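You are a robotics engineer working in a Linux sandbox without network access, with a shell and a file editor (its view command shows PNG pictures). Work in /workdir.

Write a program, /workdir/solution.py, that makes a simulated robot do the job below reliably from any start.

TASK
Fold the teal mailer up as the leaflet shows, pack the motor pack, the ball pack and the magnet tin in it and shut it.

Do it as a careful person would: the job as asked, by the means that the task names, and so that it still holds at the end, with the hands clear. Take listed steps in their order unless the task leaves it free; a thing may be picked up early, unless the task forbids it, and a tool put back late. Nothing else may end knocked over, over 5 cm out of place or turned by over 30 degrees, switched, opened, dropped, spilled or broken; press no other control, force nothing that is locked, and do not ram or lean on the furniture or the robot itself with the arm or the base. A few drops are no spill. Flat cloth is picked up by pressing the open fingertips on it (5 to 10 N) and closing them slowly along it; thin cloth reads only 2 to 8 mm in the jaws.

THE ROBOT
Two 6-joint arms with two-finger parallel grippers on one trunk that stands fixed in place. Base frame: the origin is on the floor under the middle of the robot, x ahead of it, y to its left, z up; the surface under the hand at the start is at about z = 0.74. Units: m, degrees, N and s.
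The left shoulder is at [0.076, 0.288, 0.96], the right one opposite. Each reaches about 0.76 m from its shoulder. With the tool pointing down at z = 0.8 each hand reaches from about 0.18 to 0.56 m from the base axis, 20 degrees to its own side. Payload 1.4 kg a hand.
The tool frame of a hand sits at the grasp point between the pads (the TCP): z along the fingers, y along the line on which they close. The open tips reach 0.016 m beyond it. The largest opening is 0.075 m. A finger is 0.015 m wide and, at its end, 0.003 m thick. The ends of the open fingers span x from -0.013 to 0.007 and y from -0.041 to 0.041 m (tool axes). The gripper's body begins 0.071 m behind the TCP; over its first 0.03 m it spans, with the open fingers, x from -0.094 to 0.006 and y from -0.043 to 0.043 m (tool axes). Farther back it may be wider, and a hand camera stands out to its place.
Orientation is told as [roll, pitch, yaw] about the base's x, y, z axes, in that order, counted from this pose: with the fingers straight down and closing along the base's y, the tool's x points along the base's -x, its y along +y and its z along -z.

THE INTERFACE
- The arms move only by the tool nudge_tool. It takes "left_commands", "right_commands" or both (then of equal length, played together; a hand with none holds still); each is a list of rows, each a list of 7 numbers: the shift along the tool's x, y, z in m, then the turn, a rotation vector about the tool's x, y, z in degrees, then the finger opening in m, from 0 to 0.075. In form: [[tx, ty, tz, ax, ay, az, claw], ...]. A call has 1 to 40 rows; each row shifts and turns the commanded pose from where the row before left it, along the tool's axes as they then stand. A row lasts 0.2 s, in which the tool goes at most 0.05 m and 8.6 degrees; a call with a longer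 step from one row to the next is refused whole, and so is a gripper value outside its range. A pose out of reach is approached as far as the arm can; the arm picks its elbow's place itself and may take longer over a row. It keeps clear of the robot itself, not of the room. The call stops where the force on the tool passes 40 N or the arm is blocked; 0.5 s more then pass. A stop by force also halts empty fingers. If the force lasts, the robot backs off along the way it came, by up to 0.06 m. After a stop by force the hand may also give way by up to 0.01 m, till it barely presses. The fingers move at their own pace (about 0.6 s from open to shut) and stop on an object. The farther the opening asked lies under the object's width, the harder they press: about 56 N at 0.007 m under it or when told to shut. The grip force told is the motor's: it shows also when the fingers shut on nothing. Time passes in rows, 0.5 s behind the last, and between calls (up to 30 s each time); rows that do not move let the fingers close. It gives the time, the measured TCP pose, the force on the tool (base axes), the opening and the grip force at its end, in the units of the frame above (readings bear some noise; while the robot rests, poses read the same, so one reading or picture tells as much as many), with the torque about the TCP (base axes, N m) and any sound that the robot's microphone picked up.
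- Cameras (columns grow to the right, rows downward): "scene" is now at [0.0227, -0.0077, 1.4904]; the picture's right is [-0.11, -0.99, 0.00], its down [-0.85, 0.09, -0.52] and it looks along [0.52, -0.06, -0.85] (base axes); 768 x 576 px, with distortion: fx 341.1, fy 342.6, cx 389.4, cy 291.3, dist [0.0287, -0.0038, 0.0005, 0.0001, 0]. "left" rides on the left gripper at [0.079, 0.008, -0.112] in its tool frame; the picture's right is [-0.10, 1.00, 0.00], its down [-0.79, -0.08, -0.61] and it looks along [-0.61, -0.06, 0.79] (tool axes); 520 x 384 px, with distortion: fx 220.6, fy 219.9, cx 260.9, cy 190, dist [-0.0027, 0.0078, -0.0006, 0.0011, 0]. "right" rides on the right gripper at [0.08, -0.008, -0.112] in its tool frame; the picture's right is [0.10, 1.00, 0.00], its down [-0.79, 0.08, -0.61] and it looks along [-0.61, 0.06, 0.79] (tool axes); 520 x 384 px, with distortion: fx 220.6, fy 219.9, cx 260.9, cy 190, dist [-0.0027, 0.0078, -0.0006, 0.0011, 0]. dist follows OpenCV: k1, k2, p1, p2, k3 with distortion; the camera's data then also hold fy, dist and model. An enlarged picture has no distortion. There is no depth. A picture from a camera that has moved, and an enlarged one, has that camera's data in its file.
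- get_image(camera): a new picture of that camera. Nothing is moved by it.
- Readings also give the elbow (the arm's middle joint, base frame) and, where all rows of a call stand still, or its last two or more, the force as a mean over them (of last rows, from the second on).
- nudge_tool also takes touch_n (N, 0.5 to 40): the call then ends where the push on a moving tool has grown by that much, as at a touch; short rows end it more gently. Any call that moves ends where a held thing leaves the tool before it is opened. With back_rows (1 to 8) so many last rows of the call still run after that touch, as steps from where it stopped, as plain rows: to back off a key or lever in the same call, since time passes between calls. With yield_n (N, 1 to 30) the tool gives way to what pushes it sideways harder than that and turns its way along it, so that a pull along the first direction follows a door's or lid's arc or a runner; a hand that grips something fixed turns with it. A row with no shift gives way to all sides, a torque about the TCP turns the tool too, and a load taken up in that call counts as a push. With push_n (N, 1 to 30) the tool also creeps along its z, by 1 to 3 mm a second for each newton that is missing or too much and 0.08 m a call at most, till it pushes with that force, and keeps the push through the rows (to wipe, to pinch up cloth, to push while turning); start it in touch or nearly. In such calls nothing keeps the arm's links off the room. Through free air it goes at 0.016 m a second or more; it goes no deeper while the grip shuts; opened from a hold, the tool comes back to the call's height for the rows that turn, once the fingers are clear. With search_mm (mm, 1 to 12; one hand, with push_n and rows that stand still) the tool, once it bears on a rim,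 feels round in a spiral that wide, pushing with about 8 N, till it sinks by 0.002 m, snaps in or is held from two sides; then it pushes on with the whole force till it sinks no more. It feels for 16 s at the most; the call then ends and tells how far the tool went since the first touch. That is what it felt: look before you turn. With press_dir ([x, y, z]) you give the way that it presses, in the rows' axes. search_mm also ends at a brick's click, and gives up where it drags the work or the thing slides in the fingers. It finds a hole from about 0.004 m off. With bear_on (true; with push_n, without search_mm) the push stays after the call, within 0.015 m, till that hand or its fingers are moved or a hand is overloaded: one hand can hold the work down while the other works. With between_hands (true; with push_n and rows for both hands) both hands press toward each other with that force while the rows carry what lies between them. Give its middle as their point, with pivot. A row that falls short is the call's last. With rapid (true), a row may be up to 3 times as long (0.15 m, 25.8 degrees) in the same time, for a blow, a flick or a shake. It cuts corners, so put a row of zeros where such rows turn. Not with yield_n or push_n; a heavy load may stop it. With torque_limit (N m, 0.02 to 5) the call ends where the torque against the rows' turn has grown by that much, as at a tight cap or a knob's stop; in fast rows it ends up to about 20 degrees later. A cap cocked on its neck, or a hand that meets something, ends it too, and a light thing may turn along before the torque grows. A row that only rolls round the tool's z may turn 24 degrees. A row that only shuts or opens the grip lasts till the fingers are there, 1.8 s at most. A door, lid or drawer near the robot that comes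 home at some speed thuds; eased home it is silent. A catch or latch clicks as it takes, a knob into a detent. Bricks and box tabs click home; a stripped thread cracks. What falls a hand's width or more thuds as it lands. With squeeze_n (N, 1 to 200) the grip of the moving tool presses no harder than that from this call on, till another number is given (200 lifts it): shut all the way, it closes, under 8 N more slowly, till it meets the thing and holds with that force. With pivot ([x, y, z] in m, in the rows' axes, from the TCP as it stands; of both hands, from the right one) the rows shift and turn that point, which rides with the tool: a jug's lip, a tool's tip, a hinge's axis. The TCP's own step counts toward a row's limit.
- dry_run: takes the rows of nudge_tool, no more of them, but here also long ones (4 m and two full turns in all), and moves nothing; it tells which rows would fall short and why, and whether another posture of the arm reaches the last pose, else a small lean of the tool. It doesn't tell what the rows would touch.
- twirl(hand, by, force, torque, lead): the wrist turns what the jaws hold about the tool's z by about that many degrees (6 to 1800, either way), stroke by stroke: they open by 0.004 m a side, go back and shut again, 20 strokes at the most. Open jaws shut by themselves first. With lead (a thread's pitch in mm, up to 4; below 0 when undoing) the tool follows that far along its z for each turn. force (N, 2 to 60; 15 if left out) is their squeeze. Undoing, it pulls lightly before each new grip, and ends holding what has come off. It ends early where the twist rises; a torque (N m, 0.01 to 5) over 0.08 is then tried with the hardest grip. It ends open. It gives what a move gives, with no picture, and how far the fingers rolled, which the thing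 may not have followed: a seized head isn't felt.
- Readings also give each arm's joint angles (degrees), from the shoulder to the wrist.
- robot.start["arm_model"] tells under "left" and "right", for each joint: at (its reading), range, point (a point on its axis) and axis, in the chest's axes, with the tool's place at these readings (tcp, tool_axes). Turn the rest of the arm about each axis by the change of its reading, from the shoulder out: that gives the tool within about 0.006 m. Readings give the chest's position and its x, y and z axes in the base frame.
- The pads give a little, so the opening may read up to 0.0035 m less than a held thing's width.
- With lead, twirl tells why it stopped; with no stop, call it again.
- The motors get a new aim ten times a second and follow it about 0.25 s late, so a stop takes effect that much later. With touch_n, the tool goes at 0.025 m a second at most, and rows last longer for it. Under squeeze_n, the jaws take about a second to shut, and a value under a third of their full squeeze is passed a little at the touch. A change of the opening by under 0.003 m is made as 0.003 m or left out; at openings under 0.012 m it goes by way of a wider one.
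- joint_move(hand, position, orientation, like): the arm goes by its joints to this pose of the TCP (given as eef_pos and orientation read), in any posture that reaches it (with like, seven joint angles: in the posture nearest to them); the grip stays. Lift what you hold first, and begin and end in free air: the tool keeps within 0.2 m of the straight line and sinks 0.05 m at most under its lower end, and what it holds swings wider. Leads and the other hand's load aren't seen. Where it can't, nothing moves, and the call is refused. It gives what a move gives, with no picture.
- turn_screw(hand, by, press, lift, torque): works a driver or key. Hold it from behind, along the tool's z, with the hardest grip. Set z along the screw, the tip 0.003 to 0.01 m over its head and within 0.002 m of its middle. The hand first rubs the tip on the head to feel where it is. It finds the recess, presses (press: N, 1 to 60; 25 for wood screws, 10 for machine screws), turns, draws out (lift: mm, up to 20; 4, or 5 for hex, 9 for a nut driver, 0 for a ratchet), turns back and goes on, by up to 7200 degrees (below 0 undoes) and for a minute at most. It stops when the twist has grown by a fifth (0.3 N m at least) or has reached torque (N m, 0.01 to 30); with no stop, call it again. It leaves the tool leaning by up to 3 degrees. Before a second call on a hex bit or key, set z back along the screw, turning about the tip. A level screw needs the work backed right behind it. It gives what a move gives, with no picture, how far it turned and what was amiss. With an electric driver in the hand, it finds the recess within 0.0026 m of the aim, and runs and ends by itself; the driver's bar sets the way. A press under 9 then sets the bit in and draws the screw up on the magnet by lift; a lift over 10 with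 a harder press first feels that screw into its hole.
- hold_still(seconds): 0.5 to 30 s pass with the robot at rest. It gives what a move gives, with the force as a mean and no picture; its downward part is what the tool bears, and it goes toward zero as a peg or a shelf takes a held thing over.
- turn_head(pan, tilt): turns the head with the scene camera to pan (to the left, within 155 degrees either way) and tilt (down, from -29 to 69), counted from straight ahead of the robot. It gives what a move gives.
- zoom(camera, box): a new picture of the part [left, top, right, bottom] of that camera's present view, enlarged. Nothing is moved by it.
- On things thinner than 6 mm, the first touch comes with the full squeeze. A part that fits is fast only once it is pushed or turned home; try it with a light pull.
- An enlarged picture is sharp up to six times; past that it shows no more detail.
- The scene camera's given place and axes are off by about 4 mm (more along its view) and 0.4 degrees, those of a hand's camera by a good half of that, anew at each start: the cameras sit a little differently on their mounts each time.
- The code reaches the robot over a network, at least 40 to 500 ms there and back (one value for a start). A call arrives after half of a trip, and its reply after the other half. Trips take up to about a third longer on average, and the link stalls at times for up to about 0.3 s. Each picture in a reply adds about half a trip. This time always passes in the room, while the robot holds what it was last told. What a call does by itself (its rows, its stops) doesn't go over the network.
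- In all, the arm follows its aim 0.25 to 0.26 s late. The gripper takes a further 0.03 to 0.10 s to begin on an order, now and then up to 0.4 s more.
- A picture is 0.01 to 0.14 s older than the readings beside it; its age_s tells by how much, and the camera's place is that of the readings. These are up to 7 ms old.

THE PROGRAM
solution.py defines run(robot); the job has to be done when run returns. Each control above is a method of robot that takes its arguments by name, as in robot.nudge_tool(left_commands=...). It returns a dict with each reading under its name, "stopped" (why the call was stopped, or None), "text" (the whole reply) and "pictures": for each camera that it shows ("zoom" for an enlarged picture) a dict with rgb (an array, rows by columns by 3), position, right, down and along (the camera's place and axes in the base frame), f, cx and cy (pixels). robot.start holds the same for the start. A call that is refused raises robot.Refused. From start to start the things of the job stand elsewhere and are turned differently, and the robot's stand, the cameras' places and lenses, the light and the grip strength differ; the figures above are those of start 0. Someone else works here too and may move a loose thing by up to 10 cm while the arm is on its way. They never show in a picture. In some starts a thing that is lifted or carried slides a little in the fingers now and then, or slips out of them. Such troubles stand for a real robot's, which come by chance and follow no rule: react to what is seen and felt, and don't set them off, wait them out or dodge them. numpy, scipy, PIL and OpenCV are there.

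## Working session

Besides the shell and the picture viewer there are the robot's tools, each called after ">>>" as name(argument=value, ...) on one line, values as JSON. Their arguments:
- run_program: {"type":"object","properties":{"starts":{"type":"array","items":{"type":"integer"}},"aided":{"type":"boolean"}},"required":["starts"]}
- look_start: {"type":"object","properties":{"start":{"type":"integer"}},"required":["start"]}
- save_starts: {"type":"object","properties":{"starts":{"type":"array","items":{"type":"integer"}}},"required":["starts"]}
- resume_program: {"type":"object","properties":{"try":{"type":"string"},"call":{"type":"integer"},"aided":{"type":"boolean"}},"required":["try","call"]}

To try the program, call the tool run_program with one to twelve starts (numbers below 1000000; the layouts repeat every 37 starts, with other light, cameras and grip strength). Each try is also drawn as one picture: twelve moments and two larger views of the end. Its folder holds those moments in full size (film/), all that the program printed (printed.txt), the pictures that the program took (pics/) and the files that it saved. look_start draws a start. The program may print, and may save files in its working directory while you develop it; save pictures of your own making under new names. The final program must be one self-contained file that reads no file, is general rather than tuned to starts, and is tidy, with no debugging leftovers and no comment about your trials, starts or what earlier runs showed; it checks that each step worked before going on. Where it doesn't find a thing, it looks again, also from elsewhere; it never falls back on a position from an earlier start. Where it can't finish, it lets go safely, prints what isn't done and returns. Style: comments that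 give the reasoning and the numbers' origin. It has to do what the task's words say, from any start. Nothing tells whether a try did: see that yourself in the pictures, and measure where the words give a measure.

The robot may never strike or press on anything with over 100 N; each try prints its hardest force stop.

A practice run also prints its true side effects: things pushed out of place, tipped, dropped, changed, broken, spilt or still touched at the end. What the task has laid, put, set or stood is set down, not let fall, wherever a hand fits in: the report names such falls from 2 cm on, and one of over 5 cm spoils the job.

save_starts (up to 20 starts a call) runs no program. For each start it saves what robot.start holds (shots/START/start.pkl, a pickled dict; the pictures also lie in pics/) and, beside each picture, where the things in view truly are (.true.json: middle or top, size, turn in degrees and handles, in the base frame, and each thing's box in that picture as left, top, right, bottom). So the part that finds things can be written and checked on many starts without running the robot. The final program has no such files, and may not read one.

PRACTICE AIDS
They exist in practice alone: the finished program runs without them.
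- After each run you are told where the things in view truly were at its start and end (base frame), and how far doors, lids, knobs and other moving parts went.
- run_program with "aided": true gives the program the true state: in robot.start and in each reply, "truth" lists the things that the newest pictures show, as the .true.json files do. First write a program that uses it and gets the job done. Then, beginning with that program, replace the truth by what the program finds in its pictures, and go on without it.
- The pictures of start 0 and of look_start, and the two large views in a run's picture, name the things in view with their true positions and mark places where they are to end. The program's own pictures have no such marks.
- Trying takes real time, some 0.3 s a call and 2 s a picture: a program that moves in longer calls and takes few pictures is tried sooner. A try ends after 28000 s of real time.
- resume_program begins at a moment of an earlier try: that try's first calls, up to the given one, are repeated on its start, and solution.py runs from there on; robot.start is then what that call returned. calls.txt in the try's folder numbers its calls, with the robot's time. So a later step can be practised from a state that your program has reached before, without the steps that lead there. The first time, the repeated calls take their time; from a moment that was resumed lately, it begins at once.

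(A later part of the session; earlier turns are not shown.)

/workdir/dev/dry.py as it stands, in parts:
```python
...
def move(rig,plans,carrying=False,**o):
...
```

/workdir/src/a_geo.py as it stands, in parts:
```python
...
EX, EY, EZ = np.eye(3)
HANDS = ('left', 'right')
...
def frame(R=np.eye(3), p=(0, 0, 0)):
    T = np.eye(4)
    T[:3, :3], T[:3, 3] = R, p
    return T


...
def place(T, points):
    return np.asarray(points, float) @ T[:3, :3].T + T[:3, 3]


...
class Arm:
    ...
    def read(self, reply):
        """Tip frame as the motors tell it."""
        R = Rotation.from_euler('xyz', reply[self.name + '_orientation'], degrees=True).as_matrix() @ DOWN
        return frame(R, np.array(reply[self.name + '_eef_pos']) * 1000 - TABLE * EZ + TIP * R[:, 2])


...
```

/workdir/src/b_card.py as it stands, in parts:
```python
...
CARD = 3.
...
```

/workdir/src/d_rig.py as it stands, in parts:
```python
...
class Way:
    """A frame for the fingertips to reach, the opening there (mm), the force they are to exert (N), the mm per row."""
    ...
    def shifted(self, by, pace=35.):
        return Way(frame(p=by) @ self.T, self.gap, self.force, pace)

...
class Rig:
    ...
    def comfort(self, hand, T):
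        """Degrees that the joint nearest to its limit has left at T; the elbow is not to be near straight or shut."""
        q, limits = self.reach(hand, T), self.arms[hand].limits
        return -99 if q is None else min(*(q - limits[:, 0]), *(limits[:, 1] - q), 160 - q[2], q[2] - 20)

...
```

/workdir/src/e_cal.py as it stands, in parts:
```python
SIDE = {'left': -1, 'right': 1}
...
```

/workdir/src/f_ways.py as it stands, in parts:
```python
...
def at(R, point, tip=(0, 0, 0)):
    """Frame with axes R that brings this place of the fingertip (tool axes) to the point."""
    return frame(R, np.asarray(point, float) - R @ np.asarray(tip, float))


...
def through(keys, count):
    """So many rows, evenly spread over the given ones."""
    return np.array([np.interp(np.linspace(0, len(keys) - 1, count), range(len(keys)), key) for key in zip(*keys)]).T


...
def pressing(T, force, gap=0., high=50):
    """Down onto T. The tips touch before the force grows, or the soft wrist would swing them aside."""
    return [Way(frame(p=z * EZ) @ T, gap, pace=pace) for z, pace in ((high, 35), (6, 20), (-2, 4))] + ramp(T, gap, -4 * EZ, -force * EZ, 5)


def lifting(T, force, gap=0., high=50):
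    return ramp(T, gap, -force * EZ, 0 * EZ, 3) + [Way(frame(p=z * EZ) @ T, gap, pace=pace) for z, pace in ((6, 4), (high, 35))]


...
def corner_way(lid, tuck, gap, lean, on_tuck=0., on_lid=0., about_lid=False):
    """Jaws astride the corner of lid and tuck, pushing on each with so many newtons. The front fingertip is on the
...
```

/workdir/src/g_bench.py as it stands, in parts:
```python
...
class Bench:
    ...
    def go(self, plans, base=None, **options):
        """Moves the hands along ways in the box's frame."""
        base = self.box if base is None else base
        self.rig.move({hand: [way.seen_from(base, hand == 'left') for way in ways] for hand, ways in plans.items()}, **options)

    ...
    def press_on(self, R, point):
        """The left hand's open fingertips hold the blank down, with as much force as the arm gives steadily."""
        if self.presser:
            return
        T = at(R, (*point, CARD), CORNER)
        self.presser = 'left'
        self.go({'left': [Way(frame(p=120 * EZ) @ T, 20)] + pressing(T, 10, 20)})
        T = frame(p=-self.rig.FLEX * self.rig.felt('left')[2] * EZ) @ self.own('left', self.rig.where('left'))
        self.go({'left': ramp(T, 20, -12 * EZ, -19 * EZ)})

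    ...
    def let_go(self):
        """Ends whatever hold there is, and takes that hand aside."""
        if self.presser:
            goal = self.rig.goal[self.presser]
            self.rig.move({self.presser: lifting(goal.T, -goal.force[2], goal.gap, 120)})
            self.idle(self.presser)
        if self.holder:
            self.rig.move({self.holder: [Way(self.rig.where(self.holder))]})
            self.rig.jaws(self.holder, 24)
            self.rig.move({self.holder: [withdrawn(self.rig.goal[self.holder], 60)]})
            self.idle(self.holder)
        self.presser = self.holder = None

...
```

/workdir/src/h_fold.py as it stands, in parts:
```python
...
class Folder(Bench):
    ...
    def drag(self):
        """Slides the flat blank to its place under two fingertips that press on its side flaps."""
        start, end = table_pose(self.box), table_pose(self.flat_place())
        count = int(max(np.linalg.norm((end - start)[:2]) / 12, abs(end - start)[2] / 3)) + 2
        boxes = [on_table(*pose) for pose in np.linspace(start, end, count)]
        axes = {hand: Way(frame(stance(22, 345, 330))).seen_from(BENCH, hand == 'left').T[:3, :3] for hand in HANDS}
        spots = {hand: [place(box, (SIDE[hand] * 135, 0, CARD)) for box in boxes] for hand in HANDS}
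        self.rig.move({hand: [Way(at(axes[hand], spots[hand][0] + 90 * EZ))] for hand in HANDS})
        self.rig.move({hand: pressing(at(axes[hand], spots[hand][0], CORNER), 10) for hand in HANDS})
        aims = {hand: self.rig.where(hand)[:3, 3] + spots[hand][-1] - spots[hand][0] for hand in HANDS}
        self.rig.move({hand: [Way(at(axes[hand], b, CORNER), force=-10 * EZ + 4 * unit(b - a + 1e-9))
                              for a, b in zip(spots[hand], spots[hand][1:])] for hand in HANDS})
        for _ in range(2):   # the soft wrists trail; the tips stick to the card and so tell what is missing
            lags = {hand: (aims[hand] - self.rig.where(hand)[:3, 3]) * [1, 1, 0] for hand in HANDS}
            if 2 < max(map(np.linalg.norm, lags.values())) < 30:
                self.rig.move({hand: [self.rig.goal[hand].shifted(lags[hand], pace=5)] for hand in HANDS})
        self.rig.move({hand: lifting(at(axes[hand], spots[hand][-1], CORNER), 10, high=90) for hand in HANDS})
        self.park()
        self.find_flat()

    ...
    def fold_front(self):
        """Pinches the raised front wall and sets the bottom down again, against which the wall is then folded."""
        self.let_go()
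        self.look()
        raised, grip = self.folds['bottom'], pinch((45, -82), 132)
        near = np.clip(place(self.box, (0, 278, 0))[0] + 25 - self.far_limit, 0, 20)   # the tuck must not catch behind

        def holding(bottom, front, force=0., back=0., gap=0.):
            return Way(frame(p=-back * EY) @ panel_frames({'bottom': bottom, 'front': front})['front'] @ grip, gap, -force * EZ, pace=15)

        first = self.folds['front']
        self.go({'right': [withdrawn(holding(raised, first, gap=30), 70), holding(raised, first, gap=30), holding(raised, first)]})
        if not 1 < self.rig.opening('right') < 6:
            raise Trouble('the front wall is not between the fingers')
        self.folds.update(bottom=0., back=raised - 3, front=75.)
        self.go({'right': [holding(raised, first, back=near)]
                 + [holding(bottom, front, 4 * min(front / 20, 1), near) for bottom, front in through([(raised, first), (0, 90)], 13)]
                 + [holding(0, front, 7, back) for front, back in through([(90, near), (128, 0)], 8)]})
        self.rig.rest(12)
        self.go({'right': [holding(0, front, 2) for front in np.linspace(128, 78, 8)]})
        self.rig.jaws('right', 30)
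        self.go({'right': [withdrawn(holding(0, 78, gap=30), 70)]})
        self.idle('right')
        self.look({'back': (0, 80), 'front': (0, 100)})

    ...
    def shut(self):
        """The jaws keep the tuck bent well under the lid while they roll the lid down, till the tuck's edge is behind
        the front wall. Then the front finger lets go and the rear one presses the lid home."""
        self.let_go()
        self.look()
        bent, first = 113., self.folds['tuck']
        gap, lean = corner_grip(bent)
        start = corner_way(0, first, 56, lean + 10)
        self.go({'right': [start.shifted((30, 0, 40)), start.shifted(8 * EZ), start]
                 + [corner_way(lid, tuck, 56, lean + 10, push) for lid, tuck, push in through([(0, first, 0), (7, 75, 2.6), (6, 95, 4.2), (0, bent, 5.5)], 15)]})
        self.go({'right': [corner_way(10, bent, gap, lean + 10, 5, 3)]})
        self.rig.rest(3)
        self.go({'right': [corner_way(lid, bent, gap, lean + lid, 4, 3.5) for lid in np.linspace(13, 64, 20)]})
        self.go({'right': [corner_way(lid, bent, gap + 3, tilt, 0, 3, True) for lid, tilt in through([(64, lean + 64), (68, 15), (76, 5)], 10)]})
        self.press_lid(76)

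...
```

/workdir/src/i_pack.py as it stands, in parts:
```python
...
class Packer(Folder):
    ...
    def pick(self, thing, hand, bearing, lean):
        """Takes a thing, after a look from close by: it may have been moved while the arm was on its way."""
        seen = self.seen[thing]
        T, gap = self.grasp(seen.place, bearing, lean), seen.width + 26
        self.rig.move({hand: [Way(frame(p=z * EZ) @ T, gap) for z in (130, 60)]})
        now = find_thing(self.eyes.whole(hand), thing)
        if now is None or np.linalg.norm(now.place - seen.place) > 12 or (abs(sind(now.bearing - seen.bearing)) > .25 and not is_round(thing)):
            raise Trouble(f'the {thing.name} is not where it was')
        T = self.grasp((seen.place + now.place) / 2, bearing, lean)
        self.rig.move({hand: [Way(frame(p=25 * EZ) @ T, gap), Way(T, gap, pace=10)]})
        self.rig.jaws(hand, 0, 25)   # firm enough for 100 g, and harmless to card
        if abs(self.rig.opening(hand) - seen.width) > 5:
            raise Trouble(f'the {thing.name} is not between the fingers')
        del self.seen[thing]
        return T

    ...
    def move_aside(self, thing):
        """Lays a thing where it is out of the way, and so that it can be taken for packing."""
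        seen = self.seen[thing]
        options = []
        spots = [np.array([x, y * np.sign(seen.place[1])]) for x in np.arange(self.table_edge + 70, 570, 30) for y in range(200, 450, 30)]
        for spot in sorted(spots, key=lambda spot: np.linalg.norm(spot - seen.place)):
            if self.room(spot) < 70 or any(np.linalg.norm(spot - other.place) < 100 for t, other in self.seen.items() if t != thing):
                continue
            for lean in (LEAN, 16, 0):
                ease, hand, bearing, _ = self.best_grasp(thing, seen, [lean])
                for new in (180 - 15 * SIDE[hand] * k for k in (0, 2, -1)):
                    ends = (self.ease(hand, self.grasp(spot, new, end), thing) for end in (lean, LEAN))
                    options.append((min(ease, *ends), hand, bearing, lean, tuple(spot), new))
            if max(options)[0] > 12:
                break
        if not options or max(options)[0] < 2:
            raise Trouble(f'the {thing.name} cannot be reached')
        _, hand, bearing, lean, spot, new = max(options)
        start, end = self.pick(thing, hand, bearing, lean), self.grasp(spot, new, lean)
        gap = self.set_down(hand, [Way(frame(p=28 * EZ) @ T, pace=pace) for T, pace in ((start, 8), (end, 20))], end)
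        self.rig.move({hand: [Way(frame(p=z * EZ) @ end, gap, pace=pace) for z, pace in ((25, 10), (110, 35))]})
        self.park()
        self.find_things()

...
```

```bash
cd /workdir; cat src/c_u_things.py src/e_cal.py; cat dev/dry.py dev/lib.py dev/mont.py
```

```text
# What is to be packed, in the task's order: its hues, its size, and its X in the box. The tin goes last, between
# the packs, as the fingers need room on both sides of what they set down.
Thing = namedtuple('Thing', 'name hues size slot')
THINGS = [Thing('motor pack', (203, 255), (62, 34, 18), -50), Thing('ball pack', (-25, 15), (70, 30, 17), 51),
          Thing('magnet tin', (95, 152), (42, 42, 17), 1.5)]
LABEL = 18.   # radius of the green label on the tin
Seen = namedtuple('Seen', 'place bearing width misfit')


def hue_and_saturation(rgb):
    hsv = cv2.cvtColor(rgb, cv2.COLOR_RGB2HSV_FULL).astype(np.float32)
    return (hsv[..., 0] * 360 / 256 + 60) % 360 - 60, hsv[..., 1] * (hsv[..., 2] > 25)


def is_round(thing):
    return thing.size[0] == thing.size[1]


def shapes(thing):
    """The widths at which a thing may lie, each with the corners of what shows in its colour."""
    length, width, height = thing.size
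    if is_round(thing):
        return [(width, np.array([(LABEL * cosd(a), LABEL * sind(a), height) for a in range(0, 360, 15)]))]
    return [(w, np.array([(x * length / 2, y * w / 2, z) for x in (-1, 1) for y in (-1, 1) for z in (0, h)]))
            for w, h in ((width, height), (height, width))]


def find_thing(view, thing, floor=0.):
    """Fits the thing's outline to the largest patch of its colour within reach. None where there is no such patch."""
    hue, saturation = hue_and_saturation(cv2.GaussianBlur(view.rgb, (0, 0), .5))
    mask = ((hue > thing.hues[0]) & (hue < thing.hues[1]) & (saturation > 60)).astype(np.uint8)
    if is_round(thing):
        mask = cv2.morphologyEx(mask, cv2.MORPH_OPEN, np.ones((3, 3), np.uint8))   # the rim of teal on wood is greenish
    _, patches, stats, middles = cv2.connectedComponentsWithStats(cv2.morphologyEx(mask, cv2.MORPH_CLOSE, np.ones((5, 5), np.uint8)))
    for patch in 1 + np.argsort(-stats[1:, cv2.CC_STAT_AREA])[:20]:
        guess = view.on_plane(middles[patch], floor + 12)
        scale = view.lens['f'] / ((guess - view.pose[:3, 3]) @ view.pose[:3, 2])   # pixels per mm
        if 150 < guess[0] < 760 and abs(guess[1]) < 680 and stats[patch, cv2.CC_STAT_AREA] > 150 * scale ** 2:
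            break
    else:
        return None
    pixels = np.argwhere(patches == patch)[:, ::-1]
    directions = np.array([(cosd(a), sind(a)) for a in range(0, 360, 10)]).T
    extent = (pixels @ directions).max(0) + .5

    def misfit(x, corners):
        u = view.pixels(place(frame(turn(EZ * x[2]), (x[0], x[1], floor)), corners))
        return np.r_[((u @ directions).max(0) - extent) / scale, 1e-4 * x[2]]

    found = []
    for rank, (width, corners) in enumerate(shapes(thing)):
        for bearing in (0, 60, 120):
            fit = least_squares(misfit, [*guess[:2], bearing], args=(corners,), loss='soft_l1', max_nfev=40)
            found.append(Seen(fit.x[:2], fit.x[2] % 180, width, np.sqrt(np.mean(fit.fun ** 2)) + rank))
    return min(found, key=lambda seen: seen.misfit)


def table_limits(view, box):
    """The x of the table's front edge, and that of the first thing that stands behind the blank."""
    xs, ys = np.arange(130, 900, 2.), np.arange(-300, 301, 5.)
    hue, saturation = hue_and_saturation(cv2.blur(view.from_above(xs, ys, 0), (1, 3)))
    wood = (hue > 15) & (hue < 55) & (saturation > 70)
    grey = cv2.morphologyEx((saturation < .5 * np.median(saturation[wood])).astype(np.uint8), cv2.MORPH_OPEN, np.ones((4, 3), np.uint8)) > 0
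    wood = cv2.morphologyEx(wood.astype(np.uint8), cv2.MORPH_OPEN, np.ones((7, 3), np.uint8)) > 0
    first = wood.argmax(0)
    bare = wood.any(0) & grey[np.maximum(first - 4, 0), np.arange(len(ys))]   # elsewhere the blank hides the edge
    behind_blank = grey[:, np.abs(ys) < 110].any(1) & (xs > box[0, 3] + 150)
    return np.median(xs[first[bare if bare.any() else wood.any(0)]]), xs[behind_blank.argmax() if behind_blank.any() else -1]


SIDE = {'left': -1, 'right': 1}
PARKED = frame(stance(10, 0, 300), (380, -70, 210))   # right hand, in the frame of BENCH: clear of the scene camera's view
BENCH = on_table(370, 0, 0)

# Stances and tip places of the right hand, in the frame of BENCH, that between them move every joint widely.
SURVEY = [((60, 350, 310), (180, 70, 80)), ((0, 0, 50), (130, 80, 80)), ((0, 0, 60), (120, -40, 70)),
          ((70, 300, 350), (80, 90, 100)), ((60, 270, 300), (190, 0, 110)), ((70, 310, 210), (20, 30, 130)),
          ((50, 30, 230), (110, 30, 90))]

# Spreads of the unknowns, from what the robot's description says of its errors (mm and degrees).
ARM_SPREAD = [2.] * 6 + [4, 4, 3, .7, .7, .7] + [2.5] * 3 + [.35] * 3
SCENE_SPREAD = [4, 4, 7, .5, .5, .5]


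class Eyes:
    """The cameras, and the calibration that ties them and the arms to the table."""

    def __init__(self, rig):
        self.rig, self.robot = rig, rig.robot
        self.scene = View(self.robot.start['pictures']['scene'])
        self.scene_error = np.zeros(6)
        self.sightings, self.blanks = [], []

    def camera_pose(self, camera, told, q, x):
        """Where a camera truly is for these errors x of its own."""
        if camera == 'scene':
            return told @ twist(x)
        return self.rig.arms[camera].tip(q, x) @ self.rig.mount[camera] @ twist(x[12:])

    def errors(self, camera):
        return self.scene_error if camera == 'scene' else self.rig.arms[camera].error

    def placed(self, view, camera):
        view.camera, view.q = camera, None
        if camera != 'scene':
            view.q = self.rig.arms[camera].solve(view.told @ inv(self.rig.mount[camera]), self.rig.joints(camera), margin=-2)[0]
        view.pose = self.camera_pose(camera, view.told, view.q, self.errors(camera))
        return view

    def whole(self, camera):
        return self.placed(View(self.robot.get_image(camera=camera)['pictures'][camera]), camera)

    def close_up(self, points, margin=25):
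        """The part of the scene camera's view that holds these points and a margin (mm), enlarged."""
        u = self.placed(self.scene, 'scene').pixels(points)
        size = np.array(self.scene.rgb.shape[1::-1])
        half = size * np.clip(((np.ptp(u, axis=0) / 2 + .45 * margin) / size).max(), 1 / 12, .5)
        middle = np.clip((u.min(0) + u.max(0)) / 2, half, size - half)
        box = np.r_[middle - half, middle + half].round().astype(int).tolist()
        return self.placed(View(self.robot.zoom(camera='scene', box=box)['pictures']['zoom']), 'scene')

    def note(self, view, reaches):
        """Adds a view of the blank, as it lies now, to the calibration."""
        found = sight_blank(view, inv(on_table(*self.blanks[-1])) @ view.pose, reaches)
        if found is not None:
            self.sightings.append((view, len(self.blanks) - 1, *found))
        return found is not None

    def adjust(self):
        """Fits the errors of both arms and of the scene camera, and the blank's places, to all sightings."""
        part = {'left': slice(0, 18), 'right': slice(18, 36), 'scene': slice(36, 42)}
        x = np.r_[self.errors('left'), self.errors('right'), self.scene_error, np.ravel(self.blanks)]
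        prior = 1 / np.r_[ARM_SPREAD, ARM_SPREAD, SCENE_SPREAD, np.full(len(x) - 42, np.inf)] ** 2

        def misfit(sighting, x):
            view, k, pose, root = sighting
            model = inv(on_table(*x[42 + 3 * k:45 + 3 * k])) @ self.camera_pose(view.camera, view.told, view.q, x[part[view.camera]])
            return root @ np.r_[model[:3, 3] - pose[:3, 3], np.radians(rotvec(model[:3, :3] @ pose[:3, :3].T)) * ARM_LENGTH]

        for turn_no in range(6):
            H, g, sizes = np.diag(prior), -prior * x, []
            for sighting in self.sightings:
                used = np.r_[np.arange(42)[part[sighting[0].camera]], 42 + 3 * sighting[1] + np.arange(3)]
                r, J = misfit(sighting, x), np.zeros((6, len(x)))
                for i in used:
                    J[:, i] = (misfit(sighting, x + .01 * np.eye(len(x))[i]) - r) / .01
                sizes.append(np.linalg.norm(r))
                weight = 1 / (1 + (sizes[-1] / 6) ** 2) if turn_no > 1 else 1.   # a wrong sighting must not spoil the rest
                H, g = H + weight * J.T @ J, g - weight * J.T @ r
            x = x + np.linalg.solve(H, g)
        self.scene_error, self.blanks = x[part['scene']], list(x[42:].reshape(-1, 3))
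        for hand in HANDS:
            self.rig.arms[hand].error = x[part[hand]]
        return np.array(sizes)
"""Runs the program on a perfect kinematic robot with faked perception: reach errors, body clearances, low parts."""
import sys,json,traceback
exec(open('/workdir/dev/design.py').read())
TABLE_X={0:302,1:292,2:200,3:250,4:306,5:198,6:204,7:190,8:246,9:252,10:294,11:298,12:202,13:294,14:302,15:184,16:244,17:254,18:250,19:198}
log=[]; LOW=[]
def move(rig,plans,carrying=False,**o):
    f=sys._getframe(1)
    while f.f_code.co_name in('go','jaws','idle','park','set_down'): f=f.f_back
    line='%s:%d'%(f.f_code.co_name,f.f_lineno)
    for h,ways in plans.items():
        for w in ways:
            try: t=rig.track(h,[w])
            except Trouble: log.append('%s %s UNREACH %s'%(line,h,w.T[:3,3].round())); raise
            q=rig.posture[h]; lim=rig.arms[h].limits; m=np.minimum(q-lim[:,0],lim[:,1]-q); b=bodyclear(*skel(h,q,w.gap))
            if m.min()<5 or b[0]<5 or q[2]>160: log.append('%s %s J%d %.0f q%s body %.0f %s'%(line,h,m.argmin()+1,m.min(),q.round().astype(int),*b))
            if not line.startswith(('pick','pack','move_aside')):
                P=place(w.T,handpts(w.gap)); LOW.append(P[P[:,2]<24])
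            if carrying: J.carried=w.T
Rig.move=move; Rig.rest=lambda s,t=.5:None; Rig.where=lambda s,h:s.goal[h].T if h in s.goal else s.arms[h].read(s.reply); Rig.felt=lambda s,h:s.goal[h].force
Rig.opening=lambda s,h:max(s.goal[h].gap,J.width) if h in s.goal else 75
class Dry(Job):
    width=2.2
    def look(s,unsure={}): pass
    def find_flat(s): s.box=s.flat_place()
    def catch_edge(s): super().catch_edge(); s.folds['bottom']=7
    def pick(s,thing,*a): s.width=s.seen[thing].width; s.now=thing; s.old=s.seen[thing]; print('   pick',thing.name,s.old.place.round(),*a) if V else 0; return super().pick(thing,*a)
    def find_things(s):
        if s.width>3:
            T=s.carried; s.width=2.2
            if s.latched and abs(T[1,3])<100: s.packed.add(s.now)
            else: s.seen[s.now]=Seen(T[:2,3],np.degrees(np.arctan2(T[1,0],T[0,0]))%180,s.old.width,0); s.moves.append('%s%s'%(s.now.name[:2],T[:2,3].round().astype(int)))
    def recover(s): log.append('TROUBLE '+traceback.format_exc().strip().split('\n')[-1]); raise StopIteration
find_thing=lambda v,t:J.seen[t]; Eyes.whole=lambda s,c:None
V=len(sys.argv)==2; seen={}
for i in map(int,sys.argv[1:] or range(20)):
    class Fake: start=pickle.load(open(f'/workdir/shots/{i}/start.pkl','rb'))
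    J=Dry(Fake()); th={}; J.moves=[]
    for c in ('left','right','scene'): th.update({t['name']:t for t in json.load(open(f'/workdir/shots/{i}/pics/000_{c}.true.json'))['things']})
    m=th['teal mailer']; J.box=on_table(m['centre'][0]*1000,m['centre'][1]*1000,m['yaw']+90); J.table_edge=TABLE_X[i]; J.far_limit=TABLE_X[i]+435
    J.seen={t:Seen(np.array(th[t.name]['centre'][:2])*1000,th[t.name]['yaw']%180,t.size[1],0) for t in THINGS if t.name in th}
    J.packed={t for t in THINGS if t.name not in th}
    log.clear(); J.park()
    try: J.work()
    except StopIteration: pass
    except Trouble as e: log.append('FAIL %s'%e)
    print(i,'x_c %.0f'%J.flat_place()[0,3],*J.moves,*[l for l in log if l.startswith(('TROUBLE','FAIL'))])
    for l in log: seen.setdefault(tuple(l.split()[:3]),[]).append((i,l))
for k,v in seen.items():
    if k[0] not in('TROUBLE','FAIL'): print(len(v),sorted({i for i,_ in v}),v[len(v)//2][1])
P=place(inv(STAND),np.concatenate(LOW)); P=P[np.abs(P[:,0])>225]; print('low parts beyond the flaps',np.abs(P[:,0]).max(),P[:,1].min(),P[:,1].max())
import json,pickle,zlib,base64,glob,sys
for f in sorted(glob.glob('/workdir/src/[a-y]_*.py')): exec(open(f).read())
np.set_printoptions(precision=1,suppress=True,linewidth=200)
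from PIL import Image
def pic(path):
    d=json.load(open(path.replace('.png','.json'))); d['rgb']=np.array(Image.open(path).convert('RGB')); 
    if 'f' not in d: d['f']=d['fx']
    return d
def state(path): return pickle.loads(zlib.decompress(base64.b64decode(open(path).read())))
def show(im,name='/tmp/m.png'): Image.fromarray(np.asarray(im,np.uint8)).save(name)
import sys
from PIL import Image, ImageDraw
def mont(files,cols,w,out='/tmp/m.png'):
    ims=[Image.open(f).convert('RGB') for f in files]
    h=int(w*ims[0].height/ims[0].width); rows=(len(ims)+cols-1)//cols
    W=Image.new('RGB',(w*cols,h*rows))
    for i,im in enumerate(ims):
        im=im.resize((w,h),Image.LANCZOS); ImageDraw.Draw(im).text((3,3),files[i].split('/')[-1],fill=(255,255,0))
        W.paste(im,((i%cols)*w,(i//cols)*h))
    W.save(out)
if __name__=='__main__': mont(sys.argv[3:],int(sys.argv[1]),int(sys.argv[2]))
```

```bash
cd /workdir; python3 - <<'E'
import re
def sub(f,a,b):
    s=open(f).read(); assert s.count(a)==1,(f,a,s.count(a)); open(f,'w').write(s.replace(a,b))
g='src/g_bench.py'; h='src/h_fold.py'; p='src/i_pack.py'
sub(g,"[Way(frame(p=120 * EZ) @ T, 20)] + pressing(T, 10, 20)","pressing(T, 10, 20)")
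sub(g,"lifting(goal.T, -goal.force[2], goal.gap, 120)","lifting(goal.T, -goal.force[2], goal.gap)")
sub(h,"""        start = corner_way(0, first, 56, lean + 10)
        self.go({'right': [start.shifted((30, 0, 40)), start.shifted(8 * EZ), start]
                 + [corner_way(lid, tuck, 56, lean + 10, push) for lid, tuck, push in through([(0, first, 0), (7, 75, 2.6), (6, 95, 4.2), (0, bent, 5.5)], 15)]})
""","""        start = corner_way(0, first, 56, -3)
        keys = [(0, first, -3, 0), (7, 75, -9, 2.6), (6, 95, lean + 10, 4.2), (0, bent, lean + 10, 5.5)]
        self.go({'right': [start.shifted((40, 0, 30)), start.shifted(8 * EZ), start]
                 + [corner_way(lid, tuck, 56, tilt, push) for lid, tuck, tilt, push in through(keys, 15)]})
""")
sub(h,"""        spots = {hand: [place(box, (SIDE[hand] * 135, 0, CARD)) for box in boxes] for hand in HANDS}
        self.rig.move({hand: [Way(at(axes[hand], spots[hand][0] + 90 * EZ))] for hand in HANDS})
""","""
        def ease(hand, path):
            ends = [path[0] + 50 * EZ, path[0], path[-1]]
            return min(15, *(self.rig.comfort(hand, at(axes[hand], p)) for p in ends), *(p[0] - max(self.table_edge, 230) for p in ends))

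        spots = {hand: max(([place(box, (SIDE[hand] * x, y, CARD)) for box in boxes] for x, y in ((135, 0), (120, -85), (120, 85))),
                           key=lambda path: ease(hand, path)) for hand in HANDS}
""")
sub(h,"10, high=90) for hand","10) for hand")
sub(h,"under two fingertips that press on its side flaps.","under two fingertips that press on its side flaps or on its ears.")
sub(h,"self.far_limit, 0, 20)","self.far_limit, 0, 8)")
sub(p,"[Way(frame(p=z * EZ) @ T, gap) for z in (130, 60)]","[Way(frame(p=60 * EZ) @ T, gap)]")
sub(p,"((25, 10), (110, 35))","((25, 10), (70, 35))")
E
cat dev/design.py | head -60; python3 dev/dry.py
```

```text
import pickle,sys,os
import glob
for f in sorted(glob.glob('/workdir/src/[a-y]_*.py')): exec(open(f).read())
np.set_printoptions(precision=1,suppress=True,linewidth=200)
_st=pickle.load(open('/workdir/shots/16/start.pkl','rb')); ARMS={h:Arm(_st,h) for h in HANDS}
def boxT(x,y=0,yaw=0): return frame(turn(EZ*(yaw-90)),[x,y,0])
def _finger():
    P=[]
    for z in np.r_[0:12:2.,12:90:4.]:
        xm=np.interp(z,[0,56,66,90],[-5,-58,-94,-94]); th=np.interp(z,[0,26,71,90],[1.9,6.5,24,24])
        for x in np.linspace(xm,6,max(3,int((6-xm)/5))):
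            P+=[(x,0,-z),(x,th,-z)]
    return np.array(P)
FING=_finger()
def _boxpts(lo,hi,d=8):
    g=np.stack(np.meshgrid(*[np.linspace(a,b,max(2,int((b-a)/d)+1)) for a,b in zip(lo,hi)]),-1).reshape(-1,3)
    return g[((g==lo)|(g==hi)).any(1)]
def _cyl(a,b,r,n=14):
    a,b=np.array(a,float),np.array(b,float); u=unit(b-a); v=unit(np.cross(u,[.3,.5,.81])); w=np.cross(u,v)
    return np.array([p+r*(cosd(t)*v+sind(t)*w) for p in np.linspace(a,b,max(2,int(np.linalg.norm(b-a)/10))) for t in np.arange(n)*360/n])
BODY=np.r_[_boxpts([-94,-43,-104],[6,43,-87]),_cyl([-44,0,-104],[-44,0,-156],30),_cyl([-44,0,-156],[-44,0,-215],38),_boxpts([70,-22,-153],[100,22,-120]),_cyl([0,0,-100],[80,0,-135],10,6)]
def handpts(gap):
    return np.r_[FING+[0,gap/2,0],(FING+[0,gap/2,0])*[1,-1,1],BODY]
SDF={}
for n,(_,_,_,o) in PANELS.items():
    m=np.ones((700,700),np.uint8); cv2.fillPoly(m,[np.int32(np.round((o+[350,300])*16))],0,shift=4); SDF[n]=cv2.distanceTransform(m,cv2.DIST_L2,5)
def cardclear(P,folds,skip=()):
    best=(999,'',None)
    for n,F in panel_frames(folds).items():
        if n in skip: continue
        L=place(inv(F),P); d=SDF[n][np.clip(np.round(L[:,1]+300),0,699).astype(int),np.clip(np.round(L[:,0]+350),0,699).astype(int)]
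        d=np.hypot(d,np.maximum(np.abs(L[:,2]-1.5)-1.5,0)); i=d.argmin()
        if d[i]<best[0]: best=(d[i],n,i)
    return best
RAD=np.array([45,45,40,35,30,10,15,3.]); PARTS=['up','fore','w1','w2','motor','body','cam','fing']
def skel(h,q,gap=0):
    a=ARMS[h]; L=a.links(q); P=np.einsum('nij,nj->ni',L[:,:3,:3],a.points)+L[:,:3,3]; T=L[-1]@a.tool
    seg=lambda A,B,n=7:np.linspace(A,B,n); t=lambda *p:place(T,p); j5=t(-44,0,-183); g=gap/2
    S=[seg(P[1],P[2]),seg(P[2],P[3],12),seg(P[3],j5),seg(j5,P[4],3),seg(t(-44,0,-160),t(-44,0,-105)),np.r_[seg(t(-84,-33,-95),t(-4,-33,-95)),seg(t(-84,33,-95),t(-4,33,-95))],seg(t(0,0,-100),t(85,0,-137)),
       np.r_[tuple(seg(t(0,s*g,0),t(x,s*(g+20),-68)) for s in (-1,1) for x in (-3,-85))]]
    return np.concatenate(S),np.concatenate([np.full(len(s),i) for i,s in enumerate(S)])
def bodyclear(S,k):
    def bx(lo,hi): return np.linalg.norm(np.maximum(np.maximum(np.array(lo)-S,S-hi),0),axis=1)
    d=np.minimum(np.minimum(bx([-100,-135,-700],[158,135,105]),bx([-100,-130,100],[122,130,450])),bx([-100,-360,130],[118,360,290]))-RAD[k]; d[k==0]=99
    return d.min(),PARTS[k[d.argmin()]]
Q0=np.array([20,40,80,40,90,0.])
def ik(h,T,q0=None):
    best=None
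    for q in ([q0] if q0 is not None else [])+[Q0,Q0+[0,0,0,0,0,80],Q0-[0,0,0,0,0,80],np.array([0,20,120,-30,90,0.])]:
        r=ARMS[h].solve(T,q,margin=0)
        if best is None or r[1]<best[1]: best=r
        if r[1]<.1: break
    return best
def check(B,folds,hands,near=14,q0={}):
    """hands: {hand:(T box frame,gap[,skip])} -> margins"""
    out={};S={}
    for h,v in hands.items():
        T,gap=v[:2]; q,e=ik(h,B@T,q0.get(h)); lim=ARMS[h].limits.copy(); lim[2,0]=14; lim[4]=[15,165]
        m=np.minimum(q-lim[:,0],lim[:,1]-q); out[h[0]+' joint']=(m.min()-e,'J%d %s'%(m.argmin()+1,q.round().astype(int)),q)
        L=handpts(gap); far=-L[:,2]>near; P=place(T,L[far])
0 x_c 368 mo[522 320]
1 x_c 368 mo[482 350]
2 x_c 349 ma[ 360 -380]
3 x_c 359 mo[410 380] ba[530 260]
4 x_c 368 mo[526 320] ba[556 440]
5 x_c 347 mo[358 380] ba[508 350]
6 x_c 353 mo[364 380] ba[514 320]
7 x_c 339 mo[350 380] ba[470 380]
8 x_c 355 mo[376 380]
9 x_c 361 mo[352 380]
10 x_c 368 mo[484 350]
11 x_c 368 mo[488 350]
12 x_c 351 ba[542 260]
13 x_c 368
14 x_c 368 mo[492 350]
15 x_c 333 ma[ 374 -380] mo[374 290]
16 x_c 353 mo[404 380] ma[ 524 -290]
17 x_c 363
18 x_c 359 ma[ 530 -260]
19 x_c 347 mo[358 380] ba[538 260]
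69 [0, 1, 2, 3, 4, 5, 6, 7, 8, 9, 10, 11, 12, 13, 14, 15, 16, 17, 18, 19] lift_edge:81 right J3 28 q[ 56  26 147 -26  75 -32] body -0 fore
67 [2, 5, 6, 7, 8, 12, 15, 16, 19] lift_edge:83 right J3 30 q[ 54  20 145 -18  75 -33] body 4 fore
2 [7, 15] catch_edge:69 right J3 27 q[ 55  10 148  -7  71 -30] body 1 fore
6 [7, 15] fold_front:105 right J3 17 q[ 49  -5 158 -25  83 -52] body -0 fore
1 [15] fold_front:101 right J3 15 q[ 44 -30 160  -2  79 -55] body 7 fore
low parts beyond the flaps 307.9116144872009 -94.0480248458569 164.56112647857128
```

```bash
cd /workdir; ./mk
```

```text
(no output)
```

>>> run_program(starts=[19,0], aided=true)

```text
start 19: the program ran to its end; ended at 254 s after 120 calls; force stops 0; side effects: mailer back is still touched; picture: runs/061_start19/film.png
truly, at the start (base frame, m): teal mailer middle [0.336, -0.001, 0.741], turned -78.0 degrees; motor pack middle [0.279, 0.287, 0.749], turned -99.0 degrees; teal mailer inside top [0.34, 0.0, 0.743], turned -78.0 degrees; ball pack middle [0.417, 0.238, 0.748], turned 21.0 degrees; magnet tin middle [0.353, -0.45, 0.748], turned -162.0 degrees; teal mailer right outer wall middle [0.363, -0.128, 0.741], turned to -0.0 degrees (shut 90.0, open 0.0); teal mailer right front ear middle [0.278, -0.135, 0.741], turned to -0.0 degrees (shut 90.0, open 0.0); teal mailer right wall top middle [0.37, -0.162, 0.741], turned to 0.0 degrees (shut 90.0, open 0.0); teal mailer right inner wall middle [0.377, -0.196, 0.741], turned to 0.0 degrees (shut 90.0, open 0.0); teal mailer front wall middle [0.252, -0.019, 0.741], turned to 0.0 degrees (shut 90.0, open 0.0); teal mailer right back ear middle [0.443, -0.1, 0.741], turned to 0.0 degrees (shut 90.0, open 0.0); teal mailer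 back wall middle [0.419, 0.017, 0.741], turned to -0.0 degrees (shut 90.0, open 0.0); teal mailer left outer wall middle [0.308, 0.126, 0.741], turned to -0.0 degrees (shut 90.0, open 0.0); teal mailer left wall top middle [0.301, 0.16, 0.741], turned to 0.0 degrees (shut 90.0, open 0.0); teal mailer left inner wall middle [0.294, 0.194, 0.741], turned to 0.0 degrees (shut 90.0, open 0.0); teal mailer left front ear middle [0.229, 0.097, 0.741], turned to -0.0 degrees (shut 90.0, open 0.0)
truly, at the end (base frame, m): teal mailer middle [0.351, 0.005, 0.742], turned -87.0 degrees; motor pack middle [0.345, 0.387, 0.749], turned 166.0 degrees; teal mailer inside top [0.355, 0.005, 0.743], turned -87.0 degrees; ball pack middle [0.528, 0.236, 0.748], turned 30.0 degrees; teal mailer back wall middle [0.437, 0.009, 0.741], turned to 0.1 degrees (shut 90.0, open 0.0); teal mailer lid middle [0.52, 0.013, 0.742], turned to 1.1 degrees (shut 90.0, open 0.0); teal mailer right back ear middle [0.441, -0.11, 0.742], turned to 0.3 degrees (shut 90.0, open 0.0); teal mailer right lid wing middle [0.526, -0.097, 0.742], turned to 0.3 degrees (shut 90.0, open 0.0); teal mailer right front ear middle [0.273, -0.118, 0.742], turned to -0.1 degrees (shut 90.0, open 0.0); teal mailer left back ear middle [0.429, 0.128, 0.742], turned to 0.2 degrees (shut 90.0, open 0.0); teal mailer left lid wing middle [0.515, 0.123, 0.742], turned to 0.2 degrees (shut 90.0, open 0.0); teal mailer tuck flap middle [0.6, 0.017, 0.744], turned to 0.1 degrees (shut 90.0, open 0.0); teal mailer right outer wall middle [0.358, -0.125, 0.742], turned to 0.0 degrees (shut 90.0, open 0.0); teal mailer front wall middle [0.266, 0.001, 0.742], turned to -0.2 degrees (shut 90.0, open 0.0); teal mailer left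 outer wall middle [0.345, 0.135, 0.742], turned to -0.0 degrees (shut 90.0, open 0.0); teal mailer right wall top middle [0.359, -0.16, 0.742], turned to 0.1 degrees (shut 90.0, open 0.0)
truly, parts that move: teal mailer right outer wall turns from 90 (shut) to 0 (open) degrees: -0 at the start, -0 to 0.5 on the way, 0 at the end; teal mailer right front ear turns from 90 (shut) to 0 (open) degrees: -0 at the start, -0.1 to -0 on the way, -0.1 at the end; teal mailer right wall top turns from 90 (shut) to 0 (open) degrees: 0 at the start, 0 to 0.4 on the way, 0.1 at the end; teal mailer right inner wall turns from 90 (shut) to 0 (open) degrees: 0 at the start, 0 to 0 on the way, -0 at the end; teal mailer front wall turns from 90 (shut) to 0 (open) degrees: 0 at the start, -0.3 to 6.2 on the way, -0.2 at the end; teal mailer right back ear turns from 90 (shut) to 0 (open) degrees: 0 at the start, 0 to 0.3 on the way, 0.3 at the end; teal mailer back wall turns from 90 (shut) to 0 (open) degrees: -0 at the start, -0.1 to 14.5 on the way, 0.1 at the end; teal mailer left outer wall turns from 90 (shut) to 0 (open) degrees: -0 at the start, -0 to 0.1 on the way, -0 at the end
Traceback (most recent call last):
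  File "solution.py", line 1635, in run
    s.work(); print('DONE')
    ~~~~~~^^
  File "solution.py", line 1544, in work
    raise Trouble(f'could not {name}')
<run_path>.Trouble: could not raise the bottom

start 0: the program ran to its end; ended at 125 s after 85 calls; force stops 0; side effects: mailer front is still touched; mailer back is still touched; picture: runs/061_start0/film.png
truly, at the start (base frame, m): teal mailer middle [0.476, -0.097, 0.741], turned -110.0 degrees; motor pack middle [0.436, 0.158, 0.749], turned -73.0 degrees; teal mailer inside top [0.48, -0.098, 0.743], turned -110.0 degrees; ball pack middle [0.551, 0.199, 0.748], turned -28.0 degrees; magnet tin middle [0.491, -0.429, 0.748], turned 140.0 degrees; teal mailer left front ear middle [0.437, 0.043, 0.741], turned to -0.0 degrees (shut 90.0, open 0.0); teal mailer right front ear middle [0.356, -0.18, 0.741], turned to -0.0 degrees (shut 90.0, open 0.0); teal mailer front wall middle [0.396, -0.068, 0.741], turned to 0.0 degrees (shut 90.0, open 0.0); teal mailer right outer wall middle [0.432, -0.219, 0.741], turned to -0.0 degrees (shut 90.0, open 0.0); teal mailer right wall top middle [0.42, -0.252, 0.741], turned to 0.0 degrees (shut 90.0, open 0.0); teal mailer left outer wall middle [0.52, 0.025, 0.741], turned to -0.0 degrees (shut 90.0, open 0.0); teal mailer left wall top middle [0.532, 0.058, 0.741], turned to 0.0 degrees (shut 90.0, open 0.0); teal mailer right inner wall middle [0.408, -0.284, 0.741], turned to 0.0 degrees (shut 90.0, open 0.0); teal mailer left inner wall middle [0.543, 0.09, 0.741], turned to 0.0 degrees (shut 90.0, open 0.0); teal mailer right back ear middle [0.515, -0.237, 0.741], turned to 0.0 degrees (shut 90.0, open 0.0); teal mailer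 left back ear middle [0.595, -0.014, 0.741], turned to 0.0 degrees (shut 90.0, open 0.0)
truly, at the end (base frame, m): teal mailer middle [0.44, -0.008, 0.795], turned -91.0 degrees; motor pack middle [0.518, 0.314, 0.749], turned 29.0 degrees; teal mailer inside top [0.441, -0.008, 0.791], turned -91.0 degrees; ball pack middle [0.551, 0.199, 0.748], turned -28.0 degrees; magnet tin middle [0.491, -0.429, 0.748], turned 140.0 degrees; teal mailer back wall middle [0.466, -0.009, 0.741], turned to 95.3 degrees (shut 90.0, open 0.0); teal mailer front wall middle [0.45, -0.009, 0.88], turned to 4.8 degrees (shut 90.0, open 0.0); teal mailer lid middle [0.55, -0.01, 0.742], turned to 0.6 degrees (shut 90.0, open 0.0); teal mailer right front ear middle [0.448, -0.127, 0.879], turned to 0.1 degrees (shut 90.0, open 0.0); teal mailer right back ear middle [0.463, -0.128, 0.742], turned to 0.2 degrees (shut 90.0, open 0.0); teal mailer left back ear middle [0.467, 0.11, 0.742], turned to 0.1 degrees (shut 90.0, open 0.0); teal mailer right lid wing middle [0.548, -0.121, 0.742], turned to 0.2 degrees (shut 90.0, open 0.0); teal mailer right outer wall middle [0.437, -0.138, 0.795], turned to 0.2 degrees (shut 90.0, open 0.0); teal mailer left lid wing middle [0.552, 0.1, 0.742], turned to 0.1 degrees (shut 90.0, open 0.0); teal mailer left front ear middle [0.452, 0.11, 0.879], turned to 0.1 degrees (shut 90.0, open 0.0); teal mailer left outer wall middle [0.442, 0.122, 0.795], turned to 0.1 degrees (shut 90.0, open 0.0)
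truly, parts that move: teal mailer left front ear turns from 90 (shut) to 0 (open) degrees: -0 at the start, -0 to 0.1 on the way, 0.1 at the end; teal mailer right front ear turns from 90 (shut) to 0 (open) degrees: -0 at the start, -0 to 0.1 on the way, 0.1 at the end; teal mailer front wall turns from 90 (shut) to 0 (open) degrees: 0 at the start, -1.3 to 4.9 on the way, 4.8 at the end; teal mailer right outer wall turns from 90 (shut) to 0 (open) degrees: -0 at the start, -0 to 0.2 on the way, 0.2 at the end; teal mailer right wall top turns from 90 (shut) to 0 (open) degrees: 0 at the start, 0 to 0.8 on the way, 0.8 at the end; teal mailer left outer wall turns from 90 (shut) to 0 (open) degrees: -0 at the start, -0 to 0.1 on the way, 0.1 at the end; teal mailer left wall top turns from 90 (shut) to 0 (open) degrees: 0 at the start, 0 to 0.4 on the way, 0.4 at the end; teal mailer right inner wall turns from 90 (shut) to 0 (open) degrees: 0 at the start, 0 to 0 on the way, 0 at the end
clear the table: the motor pack is not where it was
raise the bottom: a pose was out of reach
^^^^^^^^^^^^^^^^^^^^^^^^^^^^^^^^^^^^^^^^^
  File "solution.py", line 1581, in _logged
    try: _move(rig,plans,**o)
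         ~~~~~^^^^^^^^^^^^^^^
  File "solution.py", line 662, in move
    raise Trouble(self.reply['stopped'] or 'a pose was out of reach')
<run_path>.Trouble: a pose was out of reach
```

```bash
cd /workdir; cut -c1-230 runs/061_start19/log.txt | head -70
```

```text
  ~flat #4 box [341.3 -5.1 11.7] true-est [-5.3 4.1 0.3] tilt 0
     calibrate:989 #5 | l [161 134 80] e[-0.2 -0.1 0.3] f[0 0 0] g75.1 | r [190 61 81] e[-0.8 0. 1.2] f[-1 1 0] g75.1
     calibrate:989 #9 | l [109 134 81] e[-1. 0.3 0.5] f[0 0 -1] g75.1 | r [144 82 82] e[0. 0.5 2. ] f[1 0 -3] g75.1
     calibrate:989 #13 | l [125 15 70] e[0.4 1.1 -0.4] f[0 0 2] g75.1 | r [110 -34 69] e[0. -0.1 -0.6] f[0 0 2] g75.1
     calibrate:989 #17 | l [59 133 101] e[-0.2 -0.1 0.8] f[-1 2 -1] g75.1 | r [96 101 100] e[-1.7 0.4 0.4] f[0 -3 1] g75.1
     calibrate:989 #21 | l [183 68 109] e[-2.1 0.3 -0.6] f[1 -11 6] g75.1 | r [186 -8 109] e[-0.5 1.5 -1.2] f[-5 -17 13] g75.1
     calibrate:989 #25 | l [13 64 129] e[0.6 1.1 -0.6] f[1 -1 1] g75.1 | r [27 54 130] e[0.8 -0.6 0.4] f[-4 4 -1] g75.1
     calibrate:989 #29 | l [101 80 92] e[0.5 -0.5 1.5] f[-1 -1 -1] g75.1 | r [115 37 90] e[0.7 0.7 0.3] f[-1 -1 0] g75.1
     calibrate:993 #33 | l [386 37 210] e[0.2 -0.1 0.2] f[0 0 -1] | r [361 -117 211] e[1.9 -0.4 0.8] f[0 0 -1]
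cal [0.3 2.  3.5 2.6 1.6 4.1 2.8 2.2 3.2 3.1 3.9 3.3 2.2 3.8 3.1] table 194.0 640.0
  things moto [285. 282.] 80 m0.7 d[-6.  5.] | ball [422. 231.] 20 m0.7 d[-5.  7.] | magn [ 348. -457.] 179 m0.4 d[5. 7.] packed []
STEP clear the table #38 t=37
     pick:1418 #39 | l [294 5 66] e[0.3 0.1 0.1] f[0 0 0] g60.5
     pick:1423 #41 | l [296 5 7] e[1.1 -0. 0.9] f[1 0 -3] g60.5
     pick:1424 #42 | l [296 4 7] e[1.2 -0.6 0.4] f[0 0 -1] g32.9
     set_down:1432 #43 | l [377 91 6] e[0.7 -0.3 0.8] f[-1 3 -7] g32.9
     set_down:1436 #44 | l [376 91 6] e[-0.2 -1. 0.7] f[-1 3 -8] g41.0
     move_aside:1459 #45 | l [375 90 75] e[-1.8 -1.6 -1.3] f[0 -1 3] g41.0
     move_aside:1460 #46 | l [386 38 211] e[-0.8 -0.3 0.6] f[0 0 -1] | r [360 -111 210] e[1.4 -1.6 0.5] f[0 1 -1]
  things moto [353. 380.] 166 m0.8 d[-8.  7.] | ball [422. 231.] 21 m0.7 d[-5.  7.] | magn [ 348. -457.] 179 m0.4 d[5. 7.] packed []
STEP clear the table #50 t=57
     pick:1418 #51 | l [216 128 66] e[-0.9 -1.3 0.1] f[1 1 -2] g56.4
     pick:1423 #53 | l [216 129 7] e[-1.6 -1.2 0.6] f[0 2 -5] g56.4
     pick:1424 #54 | l [217 129 7] e[-0.6 -1.1 0.3] f[0 2 -3] g29.4
     set_down:1432 #55 | l [194 238 6] e[0. -1.5 1.2] f[1 1 -4] g29.4
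     set_down:1436 #56 | l [195 239 6] e[0.2 -0.3 1.1] f[1 1 -2] g37.5
     move_aside:1459 #57 | l [195 238 76] e[0.3 -1.1 0.2] f[0 1 -1] g37.5
     move_aside:1460 #58 | l [387 37 212] e[0.3 -1.5 1.6] f[0 0 -4] | r [360 -110 211] e[1.4 -1.4 0.6] f[0 1 -1]
  things moto [353. 381.] 166 m0.8 d[-8.  6.] | ball [534. 227.] 29 m0.8 d[-6.  9.] | magn [ 348. -456.] 179 m0.4 d[5. 6.] packed []
STEP lay the mailer straight #62 t=74
     drag:1122 #63 | l [132 0 3] e[2.4 -2. -1.8] f[0 0 -10] | r [133 3 3] e[2. -1.1 -2.1] f[0 0 -8]
     drag:1124 #64 | l [135 28 3] e[4. -18.3 -2.1] f[0 8 -11] | r [126 -5 4] e[1.2 -0.2 -1.5] f[-3 -3 -9]
     drag:1129 #65 | l [134 49 3] e[4.9 -13.4 -1.8] f[-1 6 -13] | r [124 -6 3] e[-0.9 -0.9 -1.9] f[-2 -3 -7]
     drag:1129 #66 | l [133 51 3] e[5. -6. -1.7] f[-1 5 -12] | r [125 -7 3] e[-2.6 -2. -1.8] f[-1 -3 -7]
     drag:1130 #67 | l [131 44 55] e[-0.4 -1.9 -0.3] f[0 0 1] | r [126 -7 55] e[1.7 -2.1 -0.4] f[0 0 -1]
     drag:1131 #68 | l [387 36 209] e[0. -2.2 -1.3] f[0 0 3] | r [359 -110 211] e[0.3 -0.8 1.3] f[0 0 -3]
  ~flat #70 box [352.7 -0.8 1.9] true-est [-1.7 6.8 1.1] tilt 0
STEP raise the bottom #70 t=87
     press_on:1041 #71 | l [-20 98 6] e[0.5 -0.2 0.5] f[-1 -1 -12] g19.7
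     press_on:1043 #72 | l [-19 98 5] e[0.9 -0.1 -2.7] f[0 -1 -19] g19.4
     catch_edge:1148 #73 | r [26 -122 5] e[0.9 0.7 1.7] f[-8 0 -13]
     catch_edge:1151 #74 | r [26 -115 7] e[1.3 3.6 0.4] f[-3 8 -4]
     catch_edge:1157 #75 | r [27 -101 76] e[1.5 3.7 -0.2] f[-2 7 -2]
     catch_edge:1160 #77 | r [115 -130 101] e[-0.3 0.5 -1.5] f[4 0 7]
  ~326/368 #78 box [352.5 -0.8 1.9] true-est [-1.5 5.8 1.1] tilt 0
STEP raise the bottom #78 t=115
     catch_edge:1148 #79 | r [25 -122 5] e[-0.3 0.2 1.7] f[-6 0 -10]
     catch_edge:1151 #80 | r [25 -115 6] e[0.1 3.5 -0. ] f[0 8 1]
     catch_edge:1157 #81 | r [22 -83 81] e[-3.4 21.3 5. ] f[-2 3 -3]
     catch_edge:1160 #83 | r [115 -131 101] e[-0.5 -0.5 -0.6] f[2 0 3]
  ~326/367 #84 box [352.4 -0.8 1.9] true-est [-1.4 5.8 1.1] tilt 0
STEP raise the bottom #84 t=135
     catch_edge:1148 #85 | r [24 -124 5] e[-1.6 -1.7 1.7] f[-4 0 -7]
     catch_edge:1151 #86 | r [24 -115 7] e[-1.3 3.4 0.8] f[0 7 0]
     catch_edge:1157 #87 | r [25 -101 76] e[-0.5 3.8 0.1] f[1 7 -1]
     catch_edge:1160 #89 | r [114 -131 101] e[-0.9 -1.1 -0.8] f[2 -1 3]
  ~325/366 #90 box [352.5 -0.9 1.9] true-est [-1.5 5.9 1.1] tilt 0
STEP raise the bottom #90 t=154
     catch_edge:1148 #91 | r [24 -124 4] e[-1.1 -1.4 1.4] f[-3 0 -6]
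     catch_edge:1151 #92 | r [25 -115 6] e[-0.5 3.7 -0. ] f[1 7 2]
     catch_edge:1157 #93 | r [25 -102 75] e[0.1 2.9 -0.7] f[1 7 1]
     catch_edge:1160 #95 | r [116 -132 101] e[1. -1.8 0. ] f[-2 0 -3]
  ~328/368 #96 box [352.5 -0.9 1.9] true-est [-1.5 5.9 1.1] tilt 0
STEP raise the bottom #96 t=174
     catch_edge:1148 #97 | r [24 -124 4] e[-1.6 -1.8 1.3] f[-3 0 -5]
     catch_edge:1151 #98 | r [24 -115 6] e[-1.4 3.5 0.6] f[0 7 1]
     catch_edge:1157 #99 | r [24 -101 75] e[-0.8 3.3 -0.2] f[1 7 0]
     catch_edge:1160 #101 | r [113 -132 100] e[-1.6 -1.4 -1. ] f[3 -1 5]
  ~328/367 #102 box [352.6 -1.1 1.9] true-est [-1.6 6.1 1.1] tilt 0
STEP raise the bottom #102 t=194
```

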